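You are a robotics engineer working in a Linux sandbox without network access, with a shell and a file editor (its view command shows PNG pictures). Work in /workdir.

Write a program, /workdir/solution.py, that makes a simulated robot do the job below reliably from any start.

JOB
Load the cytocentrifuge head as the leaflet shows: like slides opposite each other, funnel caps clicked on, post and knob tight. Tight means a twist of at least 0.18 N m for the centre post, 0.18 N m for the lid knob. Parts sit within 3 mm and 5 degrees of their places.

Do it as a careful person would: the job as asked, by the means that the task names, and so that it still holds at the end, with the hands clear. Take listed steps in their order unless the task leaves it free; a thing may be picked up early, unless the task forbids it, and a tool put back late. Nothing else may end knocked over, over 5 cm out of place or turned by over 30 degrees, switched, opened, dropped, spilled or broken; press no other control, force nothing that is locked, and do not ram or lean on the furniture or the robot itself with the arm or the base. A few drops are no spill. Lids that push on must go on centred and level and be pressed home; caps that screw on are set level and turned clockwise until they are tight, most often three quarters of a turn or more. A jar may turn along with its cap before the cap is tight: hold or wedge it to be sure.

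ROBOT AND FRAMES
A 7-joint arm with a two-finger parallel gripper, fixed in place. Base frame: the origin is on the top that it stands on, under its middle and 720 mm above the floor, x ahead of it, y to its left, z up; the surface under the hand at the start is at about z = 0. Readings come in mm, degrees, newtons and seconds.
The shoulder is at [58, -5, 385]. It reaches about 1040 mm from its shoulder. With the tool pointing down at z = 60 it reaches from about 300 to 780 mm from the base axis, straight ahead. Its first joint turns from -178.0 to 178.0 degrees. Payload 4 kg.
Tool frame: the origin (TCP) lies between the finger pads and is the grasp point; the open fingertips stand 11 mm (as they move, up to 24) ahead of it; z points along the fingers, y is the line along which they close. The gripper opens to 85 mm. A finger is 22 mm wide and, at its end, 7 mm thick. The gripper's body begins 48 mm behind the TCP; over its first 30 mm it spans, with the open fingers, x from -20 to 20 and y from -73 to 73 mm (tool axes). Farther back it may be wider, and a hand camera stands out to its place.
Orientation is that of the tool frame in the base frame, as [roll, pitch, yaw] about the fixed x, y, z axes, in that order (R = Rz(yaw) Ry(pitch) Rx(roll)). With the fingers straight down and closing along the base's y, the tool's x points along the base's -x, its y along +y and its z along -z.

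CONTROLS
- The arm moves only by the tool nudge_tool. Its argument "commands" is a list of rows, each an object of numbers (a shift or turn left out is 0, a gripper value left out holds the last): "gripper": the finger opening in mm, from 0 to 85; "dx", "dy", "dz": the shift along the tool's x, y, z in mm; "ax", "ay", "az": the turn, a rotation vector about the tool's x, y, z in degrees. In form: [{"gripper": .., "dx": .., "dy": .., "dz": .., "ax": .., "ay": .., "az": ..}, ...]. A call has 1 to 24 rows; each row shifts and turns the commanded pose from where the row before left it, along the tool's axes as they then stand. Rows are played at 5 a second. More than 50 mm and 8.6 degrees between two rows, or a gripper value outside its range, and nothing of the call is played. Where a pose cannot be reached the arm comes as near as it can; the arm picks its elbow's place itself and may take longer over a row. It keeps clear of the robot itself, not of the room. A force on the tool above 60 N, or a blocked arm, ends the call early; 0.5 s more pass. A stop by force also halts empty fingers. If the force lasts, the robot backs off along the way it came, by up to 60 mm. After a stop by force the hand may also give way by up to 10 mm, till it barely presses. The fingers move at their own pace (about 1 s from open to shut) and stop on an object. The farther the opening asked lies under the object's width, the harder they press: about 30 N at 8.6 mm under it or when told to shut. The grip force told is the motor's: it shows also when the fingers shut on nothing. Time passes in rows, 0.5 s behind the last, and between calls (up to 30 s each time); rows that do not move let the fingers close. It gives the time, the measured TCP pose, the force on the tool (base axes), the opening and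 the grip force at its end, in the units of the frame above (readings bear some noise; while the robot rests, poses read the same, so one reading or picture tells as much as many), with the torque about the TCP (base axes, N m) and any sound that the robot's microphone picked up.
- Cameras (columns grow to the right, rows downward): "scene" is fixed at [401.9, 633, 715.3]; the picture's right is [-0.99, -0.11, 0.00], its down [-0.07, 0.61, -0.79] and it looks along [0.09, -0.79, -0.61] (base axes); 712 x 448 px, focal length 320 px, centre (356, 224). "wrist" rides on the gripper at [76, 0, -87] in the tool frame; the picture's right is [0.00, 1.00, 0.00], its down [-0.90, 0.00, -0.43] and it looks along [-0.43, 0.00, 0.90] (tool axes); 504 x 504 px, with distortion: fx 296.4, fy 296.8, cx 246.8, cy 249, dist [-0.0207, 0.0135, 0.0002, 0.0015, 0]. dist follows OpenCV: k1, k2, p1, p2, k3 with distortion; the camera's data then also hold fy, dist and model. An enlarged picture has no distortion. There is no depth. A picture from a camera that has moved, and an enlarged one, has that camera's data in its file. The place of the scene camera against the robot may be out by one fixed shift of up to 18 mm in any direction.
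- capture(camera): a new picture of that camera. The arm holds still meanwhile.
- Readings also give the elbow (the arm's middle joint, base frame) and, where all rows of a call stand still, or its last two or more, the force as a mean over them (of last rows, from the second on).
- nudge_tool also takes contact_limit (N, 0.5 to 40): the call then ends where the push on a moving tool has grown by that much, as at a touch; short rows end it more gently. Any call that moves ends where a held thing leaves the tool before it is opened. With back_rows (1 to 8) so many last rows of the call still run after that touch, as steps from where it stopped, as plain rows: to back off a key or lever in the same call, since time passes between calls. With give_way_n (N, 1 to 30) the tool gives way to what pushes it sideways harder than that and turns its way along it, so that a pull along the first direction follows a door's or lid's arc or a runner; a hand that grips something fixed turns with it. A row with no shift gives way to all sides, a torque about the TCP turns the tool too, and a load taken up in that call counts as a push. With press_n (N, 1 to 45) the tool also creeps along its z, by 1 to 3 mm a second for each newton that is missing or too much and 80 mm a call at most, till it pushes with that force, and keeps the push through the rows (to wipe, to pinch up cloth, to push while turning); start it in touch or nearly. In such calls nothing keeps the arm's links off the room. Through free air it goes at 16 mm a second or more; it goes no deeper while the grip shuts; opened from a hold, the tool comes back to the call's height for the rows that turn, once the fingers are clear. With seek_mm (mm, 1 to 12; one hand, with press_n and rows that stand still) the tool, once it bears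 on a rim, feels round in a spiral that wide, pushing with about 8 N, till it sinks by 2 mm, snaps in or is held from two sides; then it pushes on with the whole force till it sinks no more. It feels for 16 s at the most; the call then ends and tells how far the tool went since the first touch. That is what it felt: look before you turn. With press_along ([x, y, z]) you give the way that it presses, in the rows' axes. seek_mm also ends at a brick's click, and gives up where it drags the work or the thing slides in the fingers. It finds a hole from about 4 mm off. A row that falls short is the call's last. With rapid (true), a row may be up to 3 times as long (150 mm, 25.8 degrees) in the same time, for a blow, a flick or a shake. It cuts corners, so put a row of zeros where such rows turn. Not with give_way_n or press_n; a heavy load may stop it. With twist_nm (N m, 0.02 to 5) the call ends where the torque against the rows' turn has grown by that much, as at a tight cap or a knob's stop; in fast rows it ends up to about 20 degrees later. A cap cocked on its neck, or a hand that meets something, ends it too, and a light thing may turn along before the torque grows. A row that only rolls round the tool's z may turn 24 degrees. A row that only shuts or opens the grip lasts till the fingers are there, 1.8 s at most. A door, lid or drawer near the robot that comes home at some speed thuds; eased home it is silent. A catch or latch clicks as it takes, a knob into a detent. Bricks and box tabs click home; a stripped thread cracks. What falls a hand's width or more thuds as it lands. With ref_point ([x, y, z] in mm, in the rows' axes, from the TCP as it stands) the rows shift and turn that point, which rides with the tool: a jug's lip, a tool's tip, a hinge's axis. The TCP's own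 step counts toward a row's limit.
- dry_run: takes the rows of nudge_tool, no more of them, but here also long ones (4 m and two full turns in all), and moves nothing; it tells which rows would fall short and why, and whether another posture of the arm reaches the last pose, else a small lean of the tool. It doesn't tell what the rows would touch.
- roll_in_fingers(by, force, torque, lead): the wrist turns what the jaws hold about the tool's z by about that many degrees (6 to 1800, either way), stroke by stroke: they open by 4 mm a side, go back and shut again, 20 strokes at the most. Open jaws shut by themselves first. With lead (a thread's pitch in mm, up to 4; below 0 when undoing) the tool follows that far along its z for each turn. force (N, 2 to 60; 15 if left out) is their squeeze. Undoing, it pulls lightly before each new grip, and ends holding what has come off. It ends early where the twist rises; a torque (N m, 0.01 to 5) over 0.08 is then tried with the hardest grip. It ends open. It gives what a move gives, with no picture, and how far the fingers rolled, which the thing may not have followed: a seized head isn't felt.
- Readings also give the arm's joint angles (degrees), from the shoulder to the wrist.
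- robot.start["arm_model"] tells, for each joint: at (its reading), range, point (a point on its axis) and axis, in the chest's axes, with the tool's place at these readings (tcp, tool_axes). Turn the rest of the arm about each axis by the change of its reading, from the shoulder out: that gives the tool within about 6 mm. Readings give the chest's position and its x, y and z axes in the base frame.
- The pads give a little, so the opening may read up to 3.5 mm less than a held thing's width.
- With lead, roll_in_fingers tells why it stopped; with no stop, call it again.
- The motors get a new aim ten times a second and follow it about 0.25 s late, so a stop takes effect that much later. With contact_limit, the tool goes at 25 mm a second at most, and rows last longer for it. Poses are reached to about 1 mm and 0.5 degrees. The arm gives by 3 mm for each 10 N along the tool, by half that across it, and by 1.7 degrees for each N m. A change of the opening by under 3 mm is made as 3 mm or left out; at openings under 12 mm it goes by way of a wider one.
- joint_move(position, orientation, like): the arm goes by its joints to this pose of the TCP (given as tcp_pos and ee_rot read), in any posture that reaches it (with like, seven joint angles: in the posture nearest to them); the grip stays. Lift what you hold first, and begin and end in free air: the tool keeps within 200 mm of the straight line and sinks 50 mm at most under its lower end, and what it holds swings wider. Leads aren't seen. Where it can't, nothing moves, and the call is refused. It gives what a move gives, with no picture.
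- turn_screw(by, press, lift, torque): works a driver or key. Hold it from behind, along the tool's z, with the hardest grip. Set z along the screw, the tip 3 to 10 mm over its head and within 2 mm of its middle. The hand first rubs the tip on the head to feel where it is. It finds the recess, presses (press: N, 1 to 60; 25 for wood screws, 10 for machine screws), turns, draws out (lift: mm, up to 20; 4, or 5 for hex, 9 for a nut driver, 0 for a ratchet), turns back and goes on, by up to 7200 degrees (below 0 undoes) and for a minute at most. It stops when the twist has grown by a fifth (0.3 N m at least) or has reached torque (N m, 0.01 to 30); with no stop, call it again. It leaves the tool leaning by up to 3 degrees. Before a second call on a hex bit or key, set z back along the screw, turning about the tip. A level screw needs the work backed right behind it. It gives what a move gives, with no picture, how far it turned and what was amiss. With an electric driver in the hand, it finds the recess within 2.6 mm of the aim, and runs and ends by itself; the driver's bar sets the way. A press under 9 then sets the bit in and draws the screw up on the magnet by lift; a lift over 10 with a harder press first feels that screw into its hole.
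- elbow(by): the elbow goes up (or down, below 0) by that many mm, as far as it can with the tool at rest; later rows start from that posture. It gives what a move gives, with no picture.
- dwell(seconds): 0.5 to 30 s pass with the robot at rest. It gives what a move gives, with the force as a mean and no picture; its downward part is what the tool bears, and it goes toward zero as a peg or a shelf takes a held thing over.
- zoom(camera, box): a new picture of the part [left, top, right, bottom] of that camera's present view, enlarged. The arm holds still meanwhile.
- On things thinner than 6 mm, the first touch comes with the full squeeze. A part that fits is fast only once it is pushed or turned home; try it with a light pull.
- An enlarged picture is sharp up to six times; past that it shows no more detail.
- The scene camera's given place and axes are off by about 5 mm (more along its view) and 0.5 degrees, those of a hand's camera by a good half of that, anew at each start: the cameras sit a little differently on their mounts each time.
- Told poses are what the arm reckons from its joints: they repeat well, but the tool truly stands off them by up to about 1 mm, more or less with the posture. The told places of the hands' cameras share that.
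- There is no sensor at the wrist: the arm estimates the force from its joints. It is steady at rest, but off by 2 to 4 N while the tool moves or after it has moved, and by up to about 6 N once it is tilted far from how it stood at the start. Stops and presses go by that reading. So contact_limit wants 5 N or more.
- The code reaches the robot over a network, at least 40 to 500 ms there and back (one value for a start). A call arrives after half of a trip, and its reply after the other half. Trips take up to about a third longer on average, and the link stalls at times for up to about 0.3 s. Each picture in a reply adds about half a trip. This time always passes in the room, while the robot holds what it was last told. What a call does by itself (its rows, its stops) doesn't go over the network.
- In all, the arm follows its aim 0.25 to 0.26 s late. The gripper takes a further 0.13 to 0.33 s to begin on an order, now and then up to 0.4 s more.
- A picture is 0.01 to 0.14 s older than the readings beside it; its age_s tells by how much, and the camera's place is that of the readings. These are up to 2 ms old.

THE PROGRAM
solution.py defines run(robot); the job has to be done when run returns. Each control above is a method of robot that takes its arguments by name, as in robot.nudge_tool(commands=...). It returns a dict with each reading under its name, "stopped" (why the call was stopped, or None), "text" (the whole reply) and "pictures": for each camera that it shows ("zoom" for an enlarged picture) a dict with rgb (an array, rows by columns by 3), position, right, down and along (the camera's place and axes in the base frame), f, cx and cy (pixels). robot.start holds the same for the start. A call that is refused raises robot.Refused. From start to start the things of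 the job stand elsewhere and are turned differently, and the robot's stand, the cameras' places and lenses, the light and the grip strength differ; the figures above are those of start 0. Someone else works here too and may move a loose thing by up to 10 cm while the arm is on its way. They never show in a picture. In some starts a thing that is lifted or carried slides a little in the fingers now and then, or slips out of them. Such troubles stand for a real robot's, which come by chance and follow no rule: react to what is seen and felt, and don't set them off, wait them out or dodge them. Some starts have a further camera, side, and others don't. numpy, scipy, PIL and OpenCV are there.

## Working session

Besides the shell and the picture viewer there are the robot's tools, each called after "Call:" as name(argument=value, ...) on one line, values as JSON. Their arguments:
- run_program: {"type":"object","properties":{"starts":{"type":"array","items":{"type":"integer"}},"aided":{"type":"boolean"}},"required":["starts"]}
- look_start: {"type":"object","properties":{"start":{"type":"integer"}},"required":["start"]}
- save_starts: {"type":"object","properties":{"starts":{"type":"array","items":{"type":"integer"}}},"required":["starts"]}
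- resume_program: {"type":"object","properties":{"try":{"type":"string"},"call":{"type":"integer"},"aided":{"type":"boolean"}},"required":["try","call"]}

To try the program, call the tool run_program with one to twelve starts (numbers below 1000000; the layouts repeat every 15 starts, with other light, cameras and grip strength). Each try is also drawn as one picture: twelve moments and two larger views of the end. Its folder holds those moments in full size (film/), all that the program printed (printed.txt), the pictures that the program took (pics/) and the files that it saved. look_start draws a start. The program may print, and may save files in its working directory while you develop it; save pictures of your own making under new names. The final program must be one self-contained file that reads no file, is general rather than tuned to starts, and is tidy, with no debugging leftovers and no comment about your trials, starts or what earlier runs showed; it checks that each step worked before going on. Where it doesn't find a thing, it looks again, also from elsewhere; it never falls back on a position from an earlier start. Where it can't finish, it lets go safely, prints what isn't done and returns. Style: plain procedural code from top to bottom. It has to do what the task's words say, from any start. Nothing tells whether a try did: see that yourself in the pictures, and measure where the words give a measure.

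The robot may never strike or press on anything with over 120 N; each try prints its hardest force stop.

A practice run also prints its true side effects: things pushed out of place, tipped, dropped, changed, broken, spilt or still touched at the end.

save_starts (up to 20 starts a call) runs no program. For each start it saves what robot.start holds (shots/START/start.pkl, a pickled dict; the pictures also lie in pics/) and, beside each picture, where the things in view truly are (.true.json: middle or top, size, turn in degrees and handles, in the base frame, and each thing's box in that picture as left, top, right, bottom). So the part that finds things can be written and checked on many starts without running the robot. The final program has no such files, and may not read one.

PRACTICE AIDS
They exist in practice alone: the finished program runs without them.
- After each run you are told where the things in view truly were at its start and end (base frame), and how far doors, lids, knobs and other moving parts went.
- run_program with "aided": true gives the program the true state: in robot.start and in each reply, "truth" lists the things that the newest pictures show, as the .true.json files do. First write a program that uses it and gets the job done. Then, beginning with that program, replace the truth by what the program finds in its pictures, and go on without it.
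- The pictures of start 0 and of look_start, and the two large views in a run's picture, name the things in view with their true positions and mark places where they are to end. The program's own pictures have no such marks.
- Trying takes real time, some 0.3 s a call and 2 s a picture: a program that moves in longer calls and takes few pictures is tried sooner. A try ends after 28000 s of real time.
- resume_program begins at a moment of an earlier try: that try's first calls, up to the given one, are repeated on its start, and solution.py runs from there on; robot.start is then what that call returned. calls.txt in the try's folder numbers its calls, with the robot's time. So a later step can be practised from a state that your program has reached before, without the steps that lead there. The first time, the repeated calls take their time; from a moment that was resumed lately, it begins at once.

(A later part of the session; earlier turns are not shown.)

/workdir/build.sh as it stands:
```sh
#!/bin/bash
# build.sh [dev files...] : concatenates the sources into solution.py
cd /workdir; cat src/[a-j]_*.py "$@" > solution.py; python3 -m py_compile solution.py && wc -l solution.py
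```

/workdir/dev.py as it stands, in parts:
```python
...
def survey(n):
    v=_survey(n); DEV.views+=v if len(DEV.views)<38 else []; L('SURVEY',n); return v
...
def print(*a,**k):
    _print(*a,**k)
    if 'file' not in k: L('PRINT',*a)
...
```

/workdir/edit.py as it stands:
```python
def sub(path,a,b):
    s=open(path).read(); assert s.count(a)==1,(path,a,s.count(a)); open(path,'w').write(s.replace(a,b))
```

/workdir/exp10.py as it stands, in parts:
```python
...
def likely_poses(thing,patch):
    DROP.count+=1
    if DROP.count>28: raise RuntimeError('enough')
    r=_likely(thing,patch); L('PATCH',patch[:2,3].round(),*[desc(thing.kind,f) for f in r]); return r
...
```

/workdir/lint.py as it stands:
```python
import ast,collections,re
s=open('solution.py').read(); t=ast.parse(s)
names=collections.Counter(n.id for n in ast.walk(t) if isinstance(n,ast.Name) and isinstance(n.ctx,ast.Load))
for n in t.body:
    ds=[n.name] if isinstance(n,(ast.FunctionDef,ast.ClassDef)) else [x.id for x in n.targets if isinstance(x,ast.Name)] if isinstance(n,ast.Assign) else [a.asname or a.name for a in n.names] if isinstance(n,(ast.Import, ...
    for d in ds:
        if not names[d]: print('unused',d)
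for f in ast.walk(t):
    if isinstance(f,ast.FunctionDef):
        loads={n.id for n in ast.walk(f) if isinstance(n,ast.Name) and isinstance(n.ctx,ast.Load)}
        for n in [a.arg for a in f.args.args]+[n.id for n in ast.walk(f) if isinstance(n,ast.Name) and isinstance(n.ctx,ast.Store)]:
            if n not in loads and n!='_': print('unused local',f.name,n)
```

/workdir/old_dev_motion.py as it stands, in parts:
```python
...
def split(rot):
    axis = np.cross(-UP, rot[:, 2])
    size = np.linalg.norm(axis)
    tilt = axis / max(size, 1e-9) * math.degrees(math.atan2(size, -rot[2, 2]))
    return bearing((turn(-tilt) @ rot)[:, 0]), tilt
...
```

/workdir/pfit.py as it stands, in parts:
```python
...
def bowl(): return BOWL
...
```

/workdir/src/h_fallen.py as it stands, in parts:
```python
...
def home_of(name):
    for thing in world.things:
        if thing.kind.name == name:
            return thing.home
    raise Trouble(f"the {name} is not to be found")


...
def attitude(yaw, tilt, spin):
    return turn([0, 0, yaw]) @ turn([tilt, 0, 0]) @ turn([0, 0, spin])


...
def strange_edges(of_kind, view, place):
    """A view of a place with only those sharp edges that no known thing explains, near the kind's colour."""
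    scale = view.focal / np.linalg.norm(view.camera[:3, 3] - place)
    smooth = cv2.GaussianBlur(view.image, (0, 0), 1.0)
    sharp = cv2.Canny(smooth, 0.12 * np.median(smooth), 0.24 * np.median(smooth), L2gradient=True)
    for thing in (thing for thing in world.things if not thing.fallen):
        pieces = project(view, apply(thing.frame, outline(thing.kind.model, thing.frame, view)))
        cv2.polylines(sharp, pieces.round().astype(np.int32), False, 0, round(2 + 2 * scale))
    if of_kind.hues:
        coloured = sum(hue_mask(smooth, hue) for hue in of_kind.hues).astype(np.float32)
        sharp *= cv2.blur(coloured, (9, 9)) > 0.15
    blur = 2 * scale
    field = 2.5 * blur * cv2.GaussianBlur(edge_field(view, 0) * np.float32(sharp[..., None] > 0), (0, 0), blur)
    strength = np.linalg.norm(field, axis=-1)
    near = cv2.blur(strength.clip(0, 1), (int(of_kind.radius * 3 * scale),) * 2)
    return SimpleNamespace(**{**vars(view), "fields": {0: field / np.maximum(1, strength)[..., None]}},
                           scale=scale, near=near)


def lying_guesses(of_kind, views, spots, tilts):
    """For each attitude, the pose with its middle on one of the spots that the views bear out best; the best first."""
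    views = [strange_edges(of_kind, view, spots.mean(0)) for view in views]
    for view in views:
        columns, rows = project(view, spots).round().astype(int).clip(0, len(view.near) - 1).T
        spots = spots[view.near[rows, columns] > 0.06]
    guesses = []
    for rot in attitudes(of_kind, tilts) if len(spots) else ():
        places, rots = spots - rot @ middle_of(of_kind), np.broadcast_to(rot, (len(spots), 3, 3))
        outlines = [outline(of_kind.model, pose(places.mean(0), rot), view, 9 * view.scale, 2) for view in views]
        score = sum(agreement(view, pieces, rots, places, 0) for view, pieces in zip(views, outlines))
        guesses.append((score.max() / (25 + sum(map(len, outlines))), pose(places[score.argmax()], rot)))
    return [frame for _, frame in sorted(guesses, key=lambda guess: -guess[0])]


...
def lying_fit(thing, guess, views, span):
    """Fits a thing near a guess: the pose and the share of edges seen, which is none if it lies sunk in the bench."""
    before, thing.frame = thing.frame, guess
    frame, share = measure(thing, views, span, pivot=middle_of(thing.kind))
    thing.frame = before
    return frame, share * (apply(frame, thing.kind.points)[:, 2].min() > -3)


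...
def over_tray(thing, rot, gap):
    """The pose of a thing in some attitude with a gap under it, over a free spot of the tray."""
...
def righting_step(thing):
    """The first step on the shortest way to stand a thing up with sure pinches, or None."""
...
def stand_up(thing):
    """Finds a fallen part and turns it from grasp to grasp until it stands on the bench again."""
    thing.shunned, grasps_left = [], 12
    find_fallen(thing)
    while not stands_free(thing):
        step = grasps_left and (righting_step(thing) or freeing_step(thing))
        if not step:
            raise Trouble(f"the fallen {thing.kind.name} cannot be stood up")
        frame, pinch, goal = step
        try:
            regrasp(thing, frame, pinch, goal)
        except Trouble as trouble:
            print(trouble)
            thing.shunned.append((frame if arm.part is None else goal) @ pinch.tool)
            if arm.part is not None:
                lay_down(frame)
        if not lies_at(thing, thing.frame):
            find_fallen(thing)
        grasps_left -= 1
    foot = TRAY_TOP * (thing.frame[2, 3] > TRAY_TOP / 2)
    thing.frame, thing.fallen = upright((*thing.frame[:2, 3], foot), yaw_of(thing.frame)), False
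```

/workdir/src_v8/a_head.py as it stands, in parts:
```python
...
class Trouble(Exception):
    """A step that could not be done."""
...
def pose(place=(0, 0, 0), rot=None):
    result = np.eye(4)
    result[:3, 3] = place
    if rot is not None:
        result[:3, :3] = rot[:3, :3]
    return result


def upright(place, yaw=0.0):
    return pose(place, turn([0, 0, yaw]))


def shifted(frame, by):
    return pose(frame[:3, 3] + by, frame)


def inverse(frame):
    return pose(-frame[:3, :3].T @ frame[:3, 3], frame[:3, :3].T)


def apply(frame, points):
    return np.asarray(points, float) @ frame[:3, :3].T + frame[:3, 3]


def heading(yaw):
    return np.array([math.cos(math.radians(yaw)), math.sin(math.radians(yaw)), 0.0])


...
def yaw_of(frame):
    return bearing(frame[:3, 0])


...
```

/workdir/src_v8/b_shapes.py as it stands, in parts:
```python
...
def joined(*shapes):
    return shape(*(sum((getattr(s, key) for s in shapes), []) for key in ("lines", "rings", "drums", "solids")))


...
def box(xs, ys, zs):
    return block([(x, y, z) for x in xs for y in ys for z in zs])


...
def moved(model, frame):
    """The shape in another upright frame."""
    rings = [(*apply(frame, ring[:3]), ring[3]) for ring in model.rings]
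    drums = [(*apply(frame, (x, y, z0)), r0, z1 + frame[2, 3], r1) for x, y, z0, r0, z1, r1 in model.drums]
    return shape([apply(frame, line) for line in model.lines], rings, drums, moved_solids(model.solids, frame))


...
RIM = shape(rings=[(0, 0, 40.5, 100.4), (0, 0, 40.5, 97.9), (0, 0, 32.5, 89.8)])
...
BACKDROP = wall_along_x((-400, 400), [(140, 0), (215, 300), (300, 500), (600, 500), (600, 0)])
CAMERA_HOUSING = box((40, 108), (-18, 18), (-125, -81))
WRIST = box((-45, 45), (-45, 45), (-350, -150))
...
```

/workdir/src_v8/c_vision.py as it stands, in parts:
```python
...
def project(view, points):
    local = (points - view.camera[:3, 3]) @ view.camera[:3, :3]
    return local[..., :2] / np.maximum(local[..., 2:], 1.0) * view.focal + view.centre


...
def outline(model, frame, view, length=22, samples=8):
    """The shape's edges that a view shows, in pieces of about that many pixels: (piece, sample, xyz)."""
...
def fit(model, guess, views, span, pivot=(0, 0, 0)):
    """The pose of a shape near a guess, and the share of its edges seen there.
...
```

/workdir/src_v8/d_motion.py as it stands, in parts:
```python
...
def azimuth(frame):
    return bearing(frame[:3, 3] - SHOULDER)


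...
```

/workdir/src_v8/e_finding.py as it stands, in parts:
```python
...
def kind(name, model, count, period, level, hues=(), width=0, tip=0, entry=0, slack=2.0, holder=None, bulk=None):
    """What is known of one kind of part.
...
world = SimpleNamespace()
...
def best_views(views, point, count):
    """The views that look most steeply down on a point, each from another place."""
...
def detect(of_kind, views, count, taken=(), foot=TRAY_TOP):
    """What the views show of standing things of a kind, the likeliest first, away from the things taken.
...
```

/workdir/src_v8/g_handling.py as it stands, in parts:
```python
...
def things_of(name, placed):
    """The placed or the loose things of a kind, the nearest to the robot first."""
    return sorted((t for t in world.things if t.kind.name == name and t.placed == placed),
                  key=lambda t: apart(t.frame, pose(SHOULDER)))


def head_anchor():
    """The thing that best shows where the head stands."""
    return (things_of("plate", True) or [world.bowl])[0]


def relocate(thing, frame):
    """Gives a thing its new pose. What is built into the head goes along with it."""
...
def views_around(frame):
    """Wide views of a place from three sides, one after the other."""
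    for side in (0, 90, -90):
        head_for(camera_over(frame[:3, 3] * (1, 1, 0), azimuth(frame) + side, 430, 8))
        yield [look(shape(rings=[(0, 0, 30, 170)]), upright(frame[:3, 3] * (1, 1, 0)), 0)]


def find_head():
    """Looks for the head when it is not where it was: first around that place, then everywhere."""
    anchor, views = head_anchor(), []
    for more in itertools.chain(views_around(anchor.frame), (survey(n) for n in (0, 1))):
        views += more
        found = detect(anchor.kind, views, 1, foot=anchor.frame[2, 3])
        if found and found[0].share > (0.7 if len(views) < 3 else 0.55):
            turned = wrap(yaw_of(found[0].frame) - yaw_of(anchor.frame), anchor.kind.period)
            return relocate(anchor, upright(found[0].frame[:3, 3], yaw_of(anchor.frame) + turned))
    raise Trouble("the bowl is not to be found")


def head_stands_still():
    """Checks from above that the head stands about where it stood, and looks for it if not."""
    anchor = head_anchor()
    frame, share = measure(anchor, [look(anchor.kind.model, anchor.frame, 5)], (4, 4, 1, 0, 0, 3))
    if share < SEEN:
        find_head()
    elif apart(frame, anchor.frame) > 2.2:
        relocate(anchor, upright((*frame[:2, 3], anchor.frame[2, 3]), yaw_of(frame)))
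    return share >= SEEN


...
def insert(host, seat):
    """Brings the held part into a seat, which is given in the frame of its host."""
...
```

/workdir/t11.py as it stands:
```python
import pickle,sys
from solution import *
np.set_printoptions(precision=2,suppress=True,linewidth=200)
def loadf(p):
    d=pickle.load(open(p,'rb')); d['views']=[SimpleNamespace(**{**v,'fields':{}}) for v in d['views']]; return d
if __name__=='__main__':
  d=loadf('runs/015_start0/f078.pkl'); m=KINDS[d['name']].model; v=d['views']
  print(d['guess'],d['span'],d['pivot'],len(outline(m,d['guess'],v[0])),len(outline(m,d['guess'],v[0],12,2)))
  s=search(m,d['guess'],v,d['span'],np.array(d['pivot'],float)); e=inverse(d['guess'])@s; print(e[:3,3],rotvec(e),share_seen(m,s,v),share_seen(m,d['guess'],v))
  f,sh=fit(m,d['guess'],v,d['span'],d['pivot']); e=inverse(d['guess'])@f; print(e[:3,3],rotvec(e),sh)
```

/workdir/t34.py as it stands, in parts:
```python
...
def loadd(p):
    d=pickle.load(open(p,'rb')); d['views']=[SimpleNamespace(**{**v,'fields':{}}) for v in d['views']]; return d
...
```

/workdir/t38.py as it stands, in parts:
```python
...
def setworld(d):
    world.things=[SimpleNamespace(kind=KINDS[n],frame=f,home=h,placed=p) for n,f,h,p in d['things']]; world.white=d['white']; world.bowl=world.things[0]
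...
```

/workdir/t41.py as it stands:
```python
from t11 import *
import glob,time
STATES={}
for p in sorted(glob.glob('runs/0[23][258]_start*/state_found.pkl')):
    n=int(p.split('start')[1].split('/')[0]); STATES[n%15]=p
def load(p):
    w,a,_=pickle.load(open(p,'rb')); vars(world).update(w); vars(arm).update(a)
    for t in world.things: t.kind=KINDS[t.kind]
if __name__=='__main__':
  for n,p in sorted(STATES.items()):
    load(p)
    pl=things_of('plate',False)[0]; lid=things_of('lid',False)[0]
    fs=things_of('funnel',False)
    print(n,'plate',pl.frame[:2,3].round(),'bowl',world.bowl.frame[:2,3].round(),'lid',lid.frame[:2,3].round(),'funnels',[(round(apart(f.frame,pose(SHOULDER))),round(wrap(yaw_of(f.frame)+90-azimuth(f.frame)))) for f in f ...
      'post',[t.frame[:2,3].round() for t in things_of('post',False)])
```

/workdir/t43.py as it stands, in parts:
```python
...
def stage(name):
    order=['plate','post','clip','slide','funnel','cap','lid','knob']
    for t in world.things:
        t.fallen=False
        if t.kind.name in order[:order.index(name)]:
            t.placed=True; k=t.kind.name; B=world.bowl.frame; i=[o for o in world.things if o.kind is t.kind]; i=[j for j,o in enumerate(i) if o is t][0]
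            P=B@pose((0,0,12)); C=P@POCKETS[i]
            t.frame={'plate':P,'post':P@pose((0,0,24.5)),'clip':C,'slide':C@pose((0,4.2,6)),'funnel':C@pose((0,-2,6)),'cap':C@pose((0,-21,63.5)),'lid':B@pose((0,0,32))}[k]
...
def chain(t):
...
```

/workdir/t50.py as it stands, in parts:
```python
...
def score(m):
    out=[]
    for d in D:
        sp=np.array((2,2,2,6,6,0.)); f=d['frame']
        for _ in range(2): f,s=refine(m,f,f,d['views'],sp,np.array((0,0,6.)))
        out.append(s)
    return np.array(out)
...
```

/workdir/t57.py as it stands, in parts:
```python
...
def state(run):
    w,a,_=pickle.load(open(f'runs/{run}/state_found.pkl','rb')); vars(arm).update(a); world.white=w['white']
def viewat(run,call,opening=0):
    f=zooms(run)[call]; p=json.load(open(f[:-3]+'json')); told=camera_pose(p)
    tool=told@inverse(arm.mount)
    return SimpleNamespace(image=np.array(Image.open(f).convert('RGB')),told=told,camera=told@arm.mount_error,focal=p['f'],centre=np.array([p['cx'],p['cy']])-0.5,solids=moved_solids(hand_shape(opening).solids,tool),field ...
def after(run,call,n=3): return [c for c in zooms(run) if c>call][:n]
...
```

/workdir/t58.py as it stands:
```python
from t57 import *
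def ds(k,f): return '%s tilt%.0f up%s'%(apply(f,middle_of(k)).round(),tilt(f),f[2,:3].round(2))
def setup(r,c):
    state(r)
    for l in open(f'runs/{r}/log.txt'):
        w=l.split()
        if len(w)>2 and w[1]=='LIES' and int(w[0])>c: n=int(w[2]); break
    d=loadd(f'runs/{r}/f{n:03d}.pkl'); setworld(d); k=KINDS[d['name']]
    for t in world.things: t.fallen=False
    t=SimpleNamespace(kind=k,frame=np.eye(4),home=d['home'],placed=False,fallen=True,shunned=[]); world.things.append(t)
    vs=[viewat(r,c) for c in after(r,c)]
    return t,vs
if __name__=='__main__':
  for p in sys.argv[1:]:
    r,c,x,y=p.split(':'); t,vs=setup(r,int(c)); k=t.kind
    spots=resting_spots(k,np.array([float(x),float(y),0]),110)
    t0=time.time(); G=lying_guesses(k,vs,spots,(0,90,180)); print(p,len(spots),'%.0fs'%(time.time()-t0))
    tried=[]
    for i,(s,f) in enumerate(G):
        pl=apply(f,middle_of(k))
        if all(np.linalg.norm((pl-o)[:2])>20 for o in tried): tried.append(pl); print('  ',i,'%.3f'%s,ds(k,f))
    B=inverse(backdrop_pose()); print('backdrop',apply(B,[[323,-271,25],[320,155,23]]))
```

```bash
cd /workdir && cat > /tmp/e2.py <<'E'
import sys; sys.path.insert(0,'/workdir')
from edit import sub
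G='src/g_handling.py'
a=open(G).read(); i=a.index('def find_head'); j=a.index('def head_stands_still')
a=a[:i]+'''def find_head():
    """Looks for the head when it is not where it was: first around that place, then everywhere.

    The bowl's rim shows where it stands, and all that is built into it shows how it is turned."""
    before, views = world.bowl.frame, []
    model = joined(*[moved(t.kind.model, inverse(before) @ t.frame) for t in world.things if t.placed])
    for more in itertools.chain(views_around(before), (survey(n) for n in (0, 1))):
        views += more
        for rim in detect(kind("rim", RIM, 1, 0, 40.5), views, 1, foot=0)[:2]:
            near = best_views(views, rim.frame[:3, 3], 3)
            guesses = [upright(rim.frame[:3, 3], yaw_of(before) + turned) for turned in (0, -30, 30) if near]
            frame, share = max((fit(model, guess, near, (6, 6, 0, 0, 0, 15)) for guess in guesses),
                               key=lambda result: result[1], default=(before, 0))
            if share > (0.7 if len(views) < 3 else 0.55):
                return relocate(head_anchor(), frame @ inverse(before) @ head_anchor().frame)
    raise Trouble("the bowl is not to be found")


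'''+a[j:]
open(G,'w').write(a)
sub('src/b_shapes.py','CAMERA_HOUSING = box((40, 108), (-18, 18), (-125, -81))','CAMERA_HOUSING = box((40, 110), (-27, 27), (-125, -79))')
H='src/h_fallen.py'
sub(H,'''    for thing in (thing for thing in world.things if not thing.fallen):
        pieces = project(view, apply(thing.frame, outline(thing.kind.model, thing.frame, view)))
        cv2.polylines(sharp, pieces.round().astype(np.int32), False, 0, round(2 + 2 * scale))
''','''    for thing in world.things:
        if not thing.fallen and (not of_kind.hues or thing.kind.name in (of_kind.name, "slide")):
            pieces = project(view, apply(thing.frame, outline(thing.kind.model, thing.frame, view)))
            cv2.polylines(sharp, pieces.round().astype(np.int32), False, 0, round(2 + 2 * scale))
''')
sub(H,'''"""A view of a place with only those sharp edges that no known thing explains, near the kind's colour."""''','''"""A view of a place with only the sharp edges near the kind's colour that no known, like thing explains."""''')
sub(H,'''        guesses.append((score.max() /''','''        score = score - 1000 * (places[:, 2] + (of_kind.points @ rot[2]).min() < -6)
        guesses.append((score.max() /''')
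sub(H,'''[:, 2].min() > -3)''','''[:, 2].min() > -max(3, span[2]))''')
sub(H,'thing.shunned, grasps_left = [], 12','thing.shunned, grasps_left = [], 24')
E
python3 /tmp/e2.py && ./build.sh && python3 lint.py; cat > t62.py <<'E'
from t58 import *
def one(p):
    r,c,n=p.split(':'); state(r); d=loadd(f'runs/{r}/f{int(n):03d}.pkl'); setworld(d)
    vs=[viewat(r,c) for c in after(r,int(c))]
    solution.views_around=lambda f: ([v] for v in vs); solution.survey=lambda n: []
    b=world.bowl.frame.copy(); relocate(head_anchor(),upright((30,-40,0),0)@b@upright((0,0,0),12)@inverse(b)@head_anchor().frame)
    rec=[]
    def spy(model,guess,views,span,*a):
        f,s=fit(model,guess,views,span,*a); rec.append('%s%d %s y%.0f %.2f'%('H' if span[0]==6 else 'r',len(views),f[:2,3].round(),yaw_of(f),s)); return f,s
    solution.fit=spy; t0=time.time()
    try: find_head(); res='%s y%.1f'%(world.bowl.frame[:2,3].round(1),yaw_of(world.bowl.frame))
    except Trouble as e: res=str(e)
    return '%s placed %d was %s y%.1f -> %s %.0fs\n     %s'%(p,sum(t.placed for t in world.things),b[:2,3].round(1),yaw_of(b),res,time.time()-t0,'; '.join(rec[:14]))
if __name__=='__main__':
    from multiprocessing import Pool
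    with Pool(2) as p:
        for s in p.imap(one,sys.argv[1:]): print(s,flush=True)
E
export OMP_NUM_THREADS=1 OPENBLAS_NUM_THREADS=1; timeout 560 python3 t62.py 040_start79:215:213 040_start79:343:213 040_start66:331:352 040_start67:478:503 040_start65:358:387 039_start60:82:57 039_start60:162:170 039_start79:552:399 040_start71:244:159 040_start61:404:449
```

```text
1852 solution.py
unused run
040_start79:215:213 placed 6 was [450.6 -27.3] y39.9 -> [430.8 -53.2] y37.9 1s
     r1 [431. -53.] y-6 0.93; H1 [431. -53.] y38 0.89; H1 [431. -53.] y38 0.89; H1 [431. -53.] y64 0.70
040_start79:343:213 placed 6 was [450.6 -27.3] y39.9 -> [430.6 -53.4] y37.8 1s
     r1 [431. -53.] y-6 0.95; r1 [ 308. -192.] y6 0.44; H1 [431. -53.] y38 0.88; H1 [431. -53.] y38 0.88; H1 [431. -53.] y65 0.66
040_start66:331:352 placed 12 was [501.2 -57.2] y-44.5 -> [501.1 -57.6] y-44.3 2s
     r1 [501. -58.] y-6 0.94; H1 [501. -58.] y-44 0.89; H1 [501. -58.] y-44 0.89; H1 [501. -58.] y8 0.53
040_start67:478:503 placed 14 was [559.1 -77.1] y-45.0 -> [558.6 -77.3] y-45.9 2s
     r1 [558. -77.] y0 0.98; H1 [559. -77.] y-46 0.90; H1 [559. -77.] y-46 0.90; H1 [558. -77.] y-19 0.57
040_start65:358:387 placed 13 was [524.1 -42.8] y45.3 -> [523.7 -43. ] y44.8 2s
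     r1 [524. -43.] y6 0.96; r1 [ 651. -232.] y6 0.50; r1 [ 673. -204.] y0 0.41; H1 [524. -43.] y45 0.86; H1 [524. -43.] y45 0.85; H1 [524. -43.] y91 0.54
039_start60:82:57 placed 2 was [550.3 -18.7] y-43.4 -> [550.3 -18.5] y-43.4 1s
     r1 [550. -19.] y-6 0.94; r1 [425. 149.] y0 0.25; r1 [423. 127.] y6 0.42; H1 [550. -18.] y-43 0.84; H1 [550. -18.] y-43 0.83; H1 [550. -18.] y20 0.68
039_start60:162:170 placed 3 was [550.8 -18.3] y-43.2 -> [550.3 -18.4] y-42.2 1s
     r1 [550. -18.] y0 1.00; r1 [353.  86.] y-6 0.42; r1 [420. 152.] y6 0.28; r1 [384. 117.] y0 0.31; r1 [401.  96.] y0 0.33; H1 [550. -18.] y-42 0.88; H1 [550. -18.] y-42 0.88; H1 [550. -18.] y-16 0.72
039_start79:552:399 placed 20 was [450.3 -26.8] y39.5 -> [449.7 -27.1] y39.5 3s
     r1 [450. -27.] y6 0.91; r1 [581. 161.] y-6 0.37; r1 [630. 108.] y6 0.30; r1 [559. 137.] y0 0.42; H1 [450. -27.] y39 0.80; H1 [450. -27.] y40 0.81; H1 [450. -27.] y100 0.60
040_start71:244:159 placed 11 was [558.3  -7.4] y-45.1 -> [558.6  -6.9] y-45.3 2s
     r1 [559.  -7.] y0 0.92; H1 [559.  -7.] y-45 0.86; H1 [559.  -7.] y-45 0.86; H1 [559.  -7.] y3 0.58
040_start61:404:449 placed 12 was [557.1  -9.3] y-40.3 -> [556.7  -9.6] y-40.4 2s
     r1 [557.  -9.] y6 0.94; r1 [ 716. -173.] y6 0.42; H1 [557. -10.] y-41 0.83; H1 [557. -10.] y-40 0.84; H1 [557.  -9.] y-16 0.59
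```

```bash
cd /workdir && cat > t63.py <<'E'
from t58 import *
from t41 import load
def show(t,vs,xy):
    solution.views_around=lambda f: ([v] for v in vs); t0=time.time()
    print([ds(t.kind,f) for f in likely_poses(t,pose((*xy,0)))],'%.0fs'%(time.time()-t0),flush=True)
r='040_start60'; load(f'runs/{r}/state_lid.pkl'); t=things_of('knob',False)[0]; t.fallen=True
vs=[viewat(r,c) for c in after(r,613)]; show(t,vs,(551,-19))
t.frame=likely_poses(t,pose((551,-19,0)))[0]; t.shunned=[]; st=righting_step(t); print(st and ds(t.kind,st[2]))
for p in ('040_start73:115:433:222','040_start73:115:433.4:221.6','040_start73:115:434.5:223','039_start60:162:500:30','039_start66:107:412:-44','039_start60:82:556:-19','039_start63:111:581:13','039_start71:94:437:-41'):
    r,c,x,y=p.split(':'); t,vs=setup(r,int(c)); print(p); show(t,vs,(float(x),float(y)))
E
cat > t64.py <<'E'
from t43 import *
for n in (6,13,0):
  for out in (0,40):
    load(STATES[n]); stage('funnel'); t=things_of('funnel',False)[-2]; t.shunned=[]
    pl=things_of('plate',True)[0]; pl.home=shifted(pl.home,out*heading(azimuth(pl.home))); res=[]
    for yaw in (10,100,190,280):
        t.frame=over_tray(t,attitude(yaw,81,-62),0); st=righting_step(t)
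        res.append('%s/%d'%(st[2][2,:2].round(1),st[1].flaw) if st else None)
    print(n,out,pl.home[:2,3].round(),res,flush=True)
E
export OMP_NUM_THREADS=1 OPENBLAS_NUM_THREADS=1; (timeout 570 python3 t63.py > o1.txt 2>&1 & timeout 570 python3 t64.py > o2.txt 2>&1; wait); cat o1.txt o2.txt
```

```text
['[509.   7. 125.] tilt85 up[-0.    1.    0.08]'] 1s
[312.  76.  18.] tilt0 up[0. 0. 1.]
040_start73:115:433:222
['[432. 225.  29.] tilt173 up[ 0.11  0.04 -0.99]', '[488. 165.  10.] tilt91 up[ 0.01  1.   -0.02]', '[467. 126.  16.] tilt78 up[-0.27  0.94  0.2 ]'] 18s
040_start73:115:433.4:221.6
['[432. 225.  29.] tilt173 up[ 0.11  0.04 -0.99]', '[466. 125.  11.] tilt79 up[-0.25  0.95  0.19]', '[486. 164.   5.] tilt86 up[-0.18  0.98  0.06]'] 18s
040_start73:115:434.5:223
['[432. 224.  29.] tilt173 up[ 0.11  0.04 -0.99]', '[508. 180.  16.] tilt93 up[ 1.    0.06 -0.06]', '[487. 166.   7.] tilt86 up[0.15 0.99 0.06]'] 16s
039_start60:162:500:30
['[502.  25.  41.] tilt171 up[-0.05  0.15 -0.99]', '[457. 117.  18.] tilt83 up[-0.9   0.42  0.13]', '[527.  65.  28.] tilt78 up[-0.98  0.03  0.21]'] 20s
039_start66:107:412:-44
['[414. -43.  47.] tilt178 up[-0.03  0.01 -1.  ]', '[519. -25.  18.] tilt85 up[-0.99 -0.11  0.08]', '[298. -51.  26.] tilt100 up[-0.1   0.98 -0.18]'] 18s
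039_start60:82:556:-19
['[507. -18.  84.] tilt2 up[-0.03  0.02  1.  ]', '[476.  10.  38.] tilt96 up[ 0.    0.99 -0.11]', '[504. -41.  28.] tilt104 up[-0.06  0.97 -0.25]'] 2s
039_start63:111:581:13
['[518.  36.  54.] tilt88 up[0.   1.   0.04]', '[548.  52.  29.] tilt97 up[-0.    0.99 -0.12]', '[544.  -2.  49.] tilt78 up[-0.    0.98  0.21]'] 2s
039_start71:94:437:-41
['[424. -54.  27.] tilt165 up[-0.2  -0.16 -0.97]', '[417. -90.  81.] tilt97 up[ 0.95 -0.27 -0.13]', '[369. -42.  84.] tilt93 up[ 0.25 -0.97 -0.06]'] 71s
6 0 [282.  57.] [None, None, None, None]
6 40 [320.  67.] [None, None, None, None]
```

```bash
cd /workdir && ./build.sh && python3 lint.py; wc -l solution.py; cat t43.py; cat t64.py; grep -n "CAMERA_HOUSING" src/*.py
```

```text
1852 solution.py
unused run
1852 solution.py
from t41 import *
def tilt(f): return math.degrees(math.acos(np.clip(f[2,2],-1,1)))
def stage(name):
    order=['plate','post','clip','slide','funnel','cap','lid','knob']
    for t in world.things:
        t.fallen=False
        if t.kind.name in order[:order.index(name)]:
            t.placed=True; k=t.kind.name; B=world.bowl.frame; i=[o for o in world.things if o.kind is t.kind]; i=[j for j,o in enumerate(i) if o is t][0]
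            P=B@pose((0,0,12)); C=P@POCKETS[i]
            t.frame={'plate':P,'post':P@pose((0,0,24.5)),'clip':C,'slide':C@pose((0,4.2,6)),'funnel':C@pose((0,-2,6)),'cap':C@pose((0,-21,63.5)),'lid':B@pose((0,0,32))}[k]
def desc(f): return 'tilt%.0f up%s yaw%.0f'%(tilt(f),f[2,:3].round(1),bearing(f[:3,2]) if 20<tilt(f)<160 else yaw_of(f))
def chain(t):
    for i in range(6):
        t0=time.time()
        t.shunned=[]
        try: f,p,g=righting_step(t)
        except TypeError: print('   none %.0fs'%(time.time()-t0),flush=True); break
        print('  ',desc(f),'w',p.width,'flaw',p.flaw,'lean %.0f/%.0f'%(180-tilt(f@p.tool),180-tilt(g@p.tool)),'roll %.0f/%.0f'%(roll_of(f@p.tool),roll_of(g@p.tool)),'->',desc(g),g[:3,3].round(),'%.0fs'%(time.time()-t0),flush=True)
        t.frame=shifted(g,-3*UP)
        for laid,settled in ways_to_lie(t.kind):
            if np.allclose(attitude(0,*laid)[2],g[2,:3]): t.frame=over_tray(t,g[:3,:3]@attitude(0,*laid).T@attitude(0,*settled[int(time.time())%len(settled)]),0)
        if tilt(g)<40: break
if __name__=='__main__':
  for a in sys.argv[1:]:
    n,name,ti,sp=a.split(':'); load(STATES[int(n)]); stage(name); t=things_of(name,False)[-1]; k=t.kind
    t.frame=over_tray(t,attitude(30,int(ti),int(sp)),0); print(a,len(pinches(k)))
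    chain(t)
from t43 import *
for n in (6,13,0):
  for out in (0,40):
    load(STATES[n]); stage('funnel'); t=things_of('funnel',False)[-2]; t.shunned=[]
    pl=things_of('plate',True)[0]; pl.home=shifted(pl.home,out*heading(azimuth(pl.home))); res=[]
    for yaw in (10,100,190,280):
        t.frame=over_tray(t,attitude(yaw,81,-62),0); st=righting_step(t)
        res.append('%s/%d'%(st[2][2,:2].round(1),st[1].flaw) if st else None)
    print(n,out,pl.home[:2,3].round(),res,flush=True)
src/b_shapes.py:117:CAMERA_HOUSING = box((40, 110), (-27, 27), (-125, -79))
src/f_planning.py:45:    model = joined(hand_shape(opening), CAMERA_HOUSING, WRIST)
```

```bash
cd /workdir && cat src/h_fallen.py
```

```text
# ---------------------------------------------------------------- finding a part that has fallen

LIES_THERE = 0.61


def fallen_things():
    return [thing for thing in world.things if thing.fallen]


def home_of(name):
    for thing in world.things:
        if thing.kind.name == name:
            return thing.home
    raise Trouble(f"the {name} is not to be found")


def backdrop_pose():
    """The room behind the row of trays, beside the robot. The leaflet stands there, and the hand keeps out."""
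    plate, lid = home_of("plate"), home_of("lid")
    row = upright((plate + lid)[:3, 3] * (0.5, 0.5, 0), bearing((lid - plate)[:3, 3]))
    row = row @ upright((0, 0, 0), 180 * ((inverse(row) @ home_of("slide"))[1, 3] > 0))
    along = apply(inverse(row), SHOULDER)[0]
    return row @ pose((along - math.copysign(570, along), 0, 0))


def scenery():
    """The backdrop and the holders on the trays: shapes and their poses."""
    return [(BACKDROP, backdrop_pose())] + [(t.kind.holder, t.home) for t in world.things
                                            if t.kind.holder and apart(t.home, home_of("plate")) > 60]


def middle_of(of_kind):
    return (of_kind.points.min(0) + of_kind.points.max(0)) / 2


def attitude(yaw, tilt, spin):
    return turn([0, 0, yaw]) @ turn([tilt, 0, 0]) @ turn([0, 0, spin])


def attitudes(of_kind, tilts):
    for tilt in tilts:
        lies = tilt % 180 > 0
        for spin in range(0, 360, 45) if of_kind.period and lies else (0,):
            for yaw in range(0, 360, 15) if of_kind.period or lies else (0,):
                yield attitude(yaw, tilt, spin)


def strange_edges(of_kind, view, place):
    """A view of a place with only the sharp edges near the kind's colour that no known, like thing explains."""
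    scale = view.focal / np.linalg.norm(view.camera[:3, 3] - place)
    smooth = cv2.GaussianBlur(view.image, (0, 0), 1.0)
    sharp = cv2.Canny(smooth, 0.12 * np.median(smooth), 0.24 * np.median(smooth), L2gradient=True)
    for thing in world.things:
        if not thing.fallen and (not of_kind.hues or thing.kind.name in (of_kind.name, "slide")):
            pieces = project(view, apply(thing.frame, outline(thing.kind.model, thing.frame, view)))
            cv2.polylines(sharp, pieces.round().astype(np.int32), False, 0, round(2 + 2 * scale))
    if of_kind.hues:
        coloured = sum(hue_mask(smooth, hue) for hue in of_kind.hues).astype(np.float32)
        sharp *= cv2.blur(coloured, (9, 9)) > 0.15
    blur = 2 * scale
    field = 2.5 * blur * cv2.GaussianBlur(edge_field(view, 0) * np.float32(sharp[..., None] > 0), (0, 0), blur)
    strength = np.linalg.norm(field, axis=-1)
    near = cv2.blur(strength.clip(0, 1), (int(of_kind.radius * 3 * scale),) * 2)
    return SimpleNamespace(**{**vars(view), "fields": {0: field / np.maximum(1, strength)[..., None]}},
                           scale=scale, near=near)


def lying_guesses(of_kind, views, spots, tilts):
    """For each attitude, the pose with its middle on one of the spots that the views bear out best; the best first."""
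    views = [strange_edges(of_kind, view, spots.mean(0)) for view in views]
    for view in views:
        columns, rows = project(view, spots).round().astype(int).clip(0, len(view.near) - 1).T
        spots = spots[view.near[rows, columns] > 0.06]
    guesses = []
    for rot in attitudes(of_kind, tilts) if len(spots) else ():
        places, rots = spots - rot @ middle_of(of_kind), np.broadcast_to(rot, (len(spots), 3, 3))
        outlines = [outline(of_kind.model, pose(places.mean(0), rot), view, 9 * view.scale, 2) for view in views]
        score = sum(agreement(view, pieces, rots, places, 0) for view, pieces in zip(views, outlines))
        score = score - 1000 * (places[:, 2] + (of_kind.points @ rot[2]).min() < -6)
        guesses.append((score.max() / (25 + sum(map(len, outlines))), pose(places[score.argmax()], rot)))
    return [frame for _, frame in sorted(guesses, key=lambda guess: -guess[0])]


def spots_around(place, radius, heights):
    steps = np.arange(-radius, radius + 1, 3.5)
    return np.array([(x, y, z) for x in steps for y in steps for z in heights if math.hypot(x, y) <= radius]) + place


def resting_spots(of_kind, place, radius):
    """Where the middle of a fallen part may be: on the bench before the backdrop, or on top of a known thing."""
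    spots = spots_around(place * (1, 1, 0), radius, range(10, 150, 10))
    planes = moved_solids(BACKDROP.solids, backdrop_pose())[0]
    spots = spots[(spots @ planes[:, :3].T + planes[:, 3]).max(1) > -10]
    top = np.full(len(spots), TRAY_TOP)
    for thing in (thing for thing in world.things if not thing.fallen):
        beside = np.linalg.norm(spots[:, :2] - thing.frame[:2, 3], axis=1) < thing.kind.radius + 15
        top = np.maximum(top, beside * (thing.frame[2, 3] + thing.kind.height))
    return spots[spots[:, 2] < top + max(of_kind.height / 2, of_kind.radius)]


def close_views(thing, place):
    """Views of a place from three sides, from as near as the room allows."""
    obstacles, the_hand = obstacles_near(pose(place), thing, scenery()), hand_at(85)
    radius, views = thing.kind.radius / 2 + thing.kind.height / 2 + 12, []
    for side in (0, -100, 100):
        for distance in (260, 320, 380, 440):
            tool = camera_over(place, azimuth(pose(place)) + side, distance, 22)
            if all(clearance(tool @ upright((0, 0, 0), a), the_hand, obstacles) > 12 for a in range(0, 360, 90)):
                break
        head_for(tool, opening=85)
        views.append(look(shape(rings=[(0, 0, 0, radius)]), pose(place), 0))
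    return views


def lying_fit(thing, guess, views, span):
    """Fits a thing near a guess: the pose and the share of edges seen, which is none if it lies sunk in the bench."""
    before, thing.frame = thing.frame, guess
    frame, share = measure(thing, views, span, pivot=middle_of(thing.kind))
    thing.frame = before
    return frame, share * (apply(frame, thing.kind.points)[:, 2].min() > -max(3, span[2]))


def best_fits(thing, guesses, views, span):
    """The poses that fit fairly well near some guesses, the best first."""
    fits = [lying_fit(thing, guess, views, span) for guess in guesses]
    return [frame for frame, share in sorted(fits, key=lambda result: -result[1]) if share > 0.4]


def lying_rating(thing, frame, views):
    """How well some views, which may disagree by a millimetre, bear out a pose.

    The two ends of a part can look much alike, so it counts for a pose if the part was left that way."""
    pieces = np.array([len(outline(thing.kind.model, frame, view)) for view in views])
    shares = [lying_fit(thing, frame, [view], (1, 1, 1, 0, 0, 0))[1] for view in views]
    as_left = frame[:3, 2] @ thing.frame[:3, 2] > 0.9 and np.linalg.norm((frame - thing.frame)[:3, 3]) < 6
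    return shares @ pieces / (pieces.sum() + 12) + 0.06 * as_left


def lies_at(thing, guess):
    """Looks closely whether a thing lies about where a guess has it, in any attitude; if so, it gets its pose."""
    k, place = thing.kind, apply(guess, middle_of(thing.kind))
    views = close_views(thing, place)
    guesses = lying_guesses(k, views, spots_around(place, 14, range(-16, 17, 4)), range(0, 181, 45))
    rough = best_fits(thing, [guess] + guesses[:12], views, (5, 5, 5, 20, 20, 25))[:4]
    rough += [changed(frame, (0, 0, 0, *axis), middle_of(k)) for frame in rough[:1] for axis in 180 * np.eye(3)]
    rated = [(lying_rating(thing, frame, views), frame) for frame in best_fits(thing, rough, views, (2, 2, 2, 6, 6, 8))]
    rating, thing.frame = max(rated + [(LIES_THERE, thing.frame)], key=lambda result: result[0])
    return rating > LIES_THERE


def thinned(of_kind, frames, most):
    """Of the poses that have their middles at about one place, keeps only the first few."""
    places = np.array([apply(frame, middle_of(of_kind))[:2] for frame in frames])
    return [frame for n, frame in enumerate(frames) if sum(np.linalg.norm(places[:n] - places[n], axis=1) < 20) < most]


def likely_poses(thing, patch):
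    """The few poses on a patch of the bench that wide views bear out best for a fallen thing."""
    k, views = thing.kind, sum(views_around(patch), [])
    guesses = thinned(k, lying_guesses(k, views, resting_spots(k, patch[:3, 3], 110), (0, 90, 180)), 3)
    return thinned(k, best_fits(thing, guesses[:40], views, (5, 5, 8, 20, 20, 25)), 1)[:3]


def find_fallen(thing):
    """Searches the bench around the known things for one of them, patch by patch outward from where it was last."""
    k, backdrop = thing.kind, moved_solids(BACKDROP.solids, backdrop_pose())
    last = pose(apply(thing.frame, middle_of(k)) * (1, 1, 0))
    patches = [shifted(last, 180 * (i * heading(0) + j * heading(60))) for i in range(-5, 6) for j in range(-5, 6)]
    for patch in sorted(patches, key=lambda patch: apart(patch, last)):
        if apart(patch, last) > 1 and (patch[0, 3] < NEAREST or distance_to(patch[None, :3, 3] + 100 * UP, backdrop) < 0
                                       or min(apart(patch, other.home) for other in world.things) > 250
                                       or not could_stand(patch, ())):
            continue
        if any(lies_at(thing, frame) for frame in likely_poses(thing, patch)):
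            return
    raise Trouble(f"the fallen {k.name} is not to be found")


# ---------------------------------------------------------------- standing a fallen part up again
# The hand can lean about 45 degrees either way, so one grasp turns a part by a right angle. Where that
# is not enough, the part is laid down in between on the tray, where the plate stood.

def ways_to_lie(of_kind):
    """The attitudes (tilt, spin) in which a part can be laid down, each with those that it may then settle in."""
    if of_kind.name == "funnel":
        return ([((90, 100 * side), [(81, 62 * side), (89, 81 * side)]) for side in (-1, 1)]
                + [((90, 152 * side), [(90, 180)]) for side in (-1, 1)])
    return [((90, spin), [(90, spin)]) for spin in range(0, 360, 90 if of_kind.period else 180)]


def jaw_lines(of_kind):
    """Where the jaws can meet a part: a point on it, the turn that brings y onto their line, and the width."""
    if of_kind.name == "funnel":
        return ([((x, CUP_Y, 40), turn([90, 0, 0]), 51.5) for x in (-4, 4)] + [((0, -14, 50), np.eye(3), 32)]
                + [((0, CUP_Y, 63), turn([0, 0, flat]), 21) for flat in (22.5, 67.5, 112.5, 157.5)])
    if of_kind.name == "clip":
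        return [((0, 0, 29), turn([0, 0, 90]), 34), ((0, 0, 29), np.eye(3), 16)]
    heights = (3, 8) if of_kind.name == "cap" else (of_kind.tip + 5,)
    return [((0, 0, height), turn([0, 0, 90]), of_kind.width) for height in heights]


def pinches(of_kind):
    """The sure ways to hold a part from any side, each with the tool's pose in the part's frame."""
    found = []
    for point, jaws, width in jaw_lines(of_kind):
        for spin, aside, depth in itertools.product(range(0, 360, 15), (-5, 0, 5), (3, 6, 9)):
            tool = pose(point, jaws @ turn([0, spin, 0])) @ pose((aside, 0, depth - fingertip(width)))
            if clearance(tool, hand_at(width + RELEASE), of_kind) > 1.2:
                found += [SimpleNamespace(tool=tool @ upright((0, 0, 0), flip), width=width, opening=width + RELEASE,
                                          flaw=abs(aside) - 2 * depth) for flip in (0, 180)]
    return found


def firmness(between, tip):
    """How well jaws hold what lies between them (points in the tool's axes); under 0 if they would not.

    They should meet it broadly, face to face, and behind the fingertips."""
    low, high = between[:, 1].min(), between[:, 1].max()
    a, b = between[between[:, 1] < low + 0.8][:, ::2], between[between[:, 1] > high - 0.8][:, ::2]
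    askew = np.linalg.norm(np.maximum(a.min(0) - b.max(0), b.min(0) - a.max(0)).clip(0))
    depth = tip - max(a[:, 1].min(), b[:, 1].min())
    if not 11 < high - low < 70 or askew > 0.35 * (high - low) or depth < 2:
        return -1
    return 30 - askew + min(depth, 8) + sum(min(np.linalg.norm(np.ptp(c, axis=0)), 12) for c in (a, b))


def makeshift_pinches(thing):
    """Any ways to hold a thing from above as it lies. They will do for lifting it out of a tight place."""
    points, found = apply(thing.frame, points_of(thing.kind.model, 2)), []
    along = yaw_of(thing.frame) if abs(thing.frame[2, 2]) > 0.7 else bearing(thing.frame[:3, 2])
    for yaw, lean, rock in itertools.product(range(0, 360, 15), range(-40, 41, 10), range(-30, 31, 15)):
        rot = hand(along + yaw, lean) @ turn([rock, 0, 0])
        local = points @ rot
        low, high = local.min(0), local.max(0)
        for x, tip in itertools.product(np.linspace(low[0], high[0], 9), low[2] + np.arange(4, 30, 3)):
            between = local[(np.abs(local[:, 0] - x) < 11) & (local[:, 2] < tip)]
            firm = firmness(between, tip) if len(between) else -1
            if firm > 0:
                width = round(np.ptp(between[:, 1]))
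                tool = pose(rot @ (x, between[:, 1].min() + width / 2, tip - fingertip(width)), rot)
                found.append(SimpleNamespace(tool=inverse(thing.frame) @ tool, width=width, opening=width + 6,
                                             flaw=abs(x - local[:, 0].mean()) / 2 + width / 8 - firm))
    return found


def usable(all_pinches, thing, frame):
    """What counts against each pinch that the hand can take on a thing at a pose, by the pinch's number.

    thing.shunned holds the poses of the tool that have failed on it."""
    obstacles = obstacles_near(frame, thing, scenery())
    floor = min(apply(frame, thing.kind.points)[:, 2].min(), TRAY_TOP)
    costs = {}
    for number, pinch in enumerate(all_pinches):
        tool, the_hand = frame @ pinch.tool, hand_at(pinch.opening)
        way = (tool, backed_off(tool, 30), shifted(tool, 35 * UP))
        failures = sum(tool[:3, 2] @ other[:3, 2] > 0.95 and apart(tool, other) < 30 for other in thing.shunned)
        if tool[2, 2] > -0.45 or failures > 1 or not all(map(in_reach, way)):
            continue
        if (apply(tool, the_hand.points)[:, 2] - np.clip(-the_hand.points[:, 2] / 6, 1.5, 8)).min() > floor:
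            room = clearance(tool, the_hand, obstacles)
            if room > 0.5 and all(clearance(backed_off(tool, back), the_hand, obstacles) > 0.5 for back in (25, 55)):
                cramped = max(0, 360 - np.linalg.norm(shoulder_to_wrist(tool)[:2]))
                costs[number] = (pinch.flaw + 40 * tool[2, 2] - 5 * min(room, 3) + 12 * failures + cramped / 10
                                 + roll_of(tool) / 20 + 30 * (roll_of(tool) > 140))
    return costs


def over_tray(thing, rot, gap):
    """The pose of a thing in some attitude with a gap under it, over a free spot of the tray."""
    k, home = thing.kind, home_of("lid" if thing.kind.name == "lid" else "plate")
    spot = max([home] + [shifted(home, 62 * heading(side)) for side in range(0, 360, 60)],
               key=lambda spot: min(60, *(apart(spot, other.frame) for other in world.things if other is not thing)))
    place = spot[:3, 3] - rot @ middle_of(k)
    return pose((*place[:2], TRAY_TOP + gap - (k.points @ rot[2]).min()), rot)


def standing_places(thing):
    """Where a thing will stand when it is let go. A cap drops onto its rim even from a slant."""
    k = thing.kind
    if k.name in ("funnel", "slide"):
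        others = [other for other in things_of(k.name, False) if other is not thing]
        return [other.home for other in world.things if other.kind is k and not overlaps(other.home, others)]
    tilts = (-30, 0, 30) if k.name == "cap" else (0,)
    return [over_tray(thing, attitude(yaw, tilt, 0), 3) for yaw in range(0, 360, 30) for tilt in tilts]


def cheapest_step(all_pinches, starts, goals):
    """The best (pose, pinch, goal) for poses and goals that come with their usable pinches, or None."""
    steps = [(costs[n] + others[n] + np.linalg.norm(rotvec(inverse(frame) @ goal)) / 12, frame, all_pinches[n], goal)
             for frame, costs in starts for goal, others in goals for n in costs.keys() & others.keys()]
    return min(steps, key=lambda step: step[0])[1:] if steps else None


def righting_step(thing):
    """The first step on the shortest way to stand a thing up with sure pinches, or None."""
    k, all_pinches, rests = thing.kind, pinches(thing.kind), []
    starts = [thing.frame @ upright((0, 0, 0), spin) for spin in range(0, 360, k.period or 15)]
    starts = [(frame, usable(all_pinches, thing, frame)) for frame in starts]
    goals = [(frame, usable(all_pinches, thing, frame)) for frame in standing_places(thing)]
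    for _ in range(4):
        step = cheapest_step(all_pinches, starts, goals)
        if step:
            return step
        for yaw, (laid, settled) in () if rests else itertools.product(range(0, 360, 30), ways_to_lie(k)):
            frame = over_tray(thing, attitude(yaw, *laid), 3)
            takings = [usable(all_pinches, thing, over_tray(thing, attitude(yaw, *rest), 0)) for rest in settled]
            rests.append((frame, usable(all_pinches, thing, frame), takings))
        wanted = set().union(*(costs for _, costs in goals))
        goals = [(frame, laying) for frame, laying, takings in rests if all(wanted & set(taking) for taking in takings)]
    return None


def freeing_step(thing):
    """A step that brings a thing to the free spot on the tray as it lies, or None."""
    all_pinches = makeshift_pinches(thing)
    costs = usable(all_pinches, thing, thing.frame)
    best = [all_pinches[n] for n in sorted(costs, key=costs.get)[:300]]
    best = [pinch for pinch in best if clearance(pinch.tool, hand_at(pinch.width + 3), thing.kind) > 0.5][:40]
    goals = [over_tray(thing, turn([0, 0, yaw]) @ thing.frame[:3, :3], 3) for yaw in range(15, 360, 30)]
    return cheapest_step(best, [(thing.frame, usable(best, thing, thing.frame))],
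                         [(goal, usable(best, thing, goal)) for goal in goals])


def regrasp(thing, frame, pinch, goal):
    """Picks a thing up with a pinch and puts it down at a goal, by sight into a holder and else by touch."""
    thing.frame, tool = frame, frame @ pinch.tool
    travel(look_pose(thing, tool), opening=pinch.opening)
    grip(thing, tool, pinch.width)
    if move(shifted(arm.aim, 35 * UP), step=7):
        let_go()
        raise Trouble(f"the {thing.kind.name} sticks where it lies")
    if any(goal is other.home for other in world.things):
        set_down(goal)
    else:
        lay_down(goal)


def stands_free(thing):
    return thing.frame[2, 2] > 0.997 and thing.frame[2, 3] < TRAY_TOP + 2 and any(grasps(thing))


def stand_up(thing):
    """Finds a fallen part and turns it from grasp to grasp until it stands on the bench again."""
    thing.shunned, grasps_left = [], 24
    find_fallen(thing)
    while not stands_free(thing):
        step = grasps_left and (righting_step(thing) or freeing_step(thing))
        if not step:
            raise Trouble(f"the fallen {thing.kind.name} cannot be stood up")
        frame, pinch, goal = step
        try:
            regrasp(thing, frame, pinch, goal)
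        except Trouble as trouble:
            print(trouble)
            thing.shunned.append((frame if arm.part is None else goal) @ pinch.tool)
            if arm.part is not None:
                lay_down(frame)
        if not lies_at(thing, thing.frame):
            find_fallen(thing)
        grasps_left -= 1
    foot = TRAY_TOP * (thing.frame[2, 3] > TRAY_TOP / 2)
    thing.frame, thing.fallen = upright((*thing.frame[:2, 3], foot), yaw_of(thing.frame)), False
```

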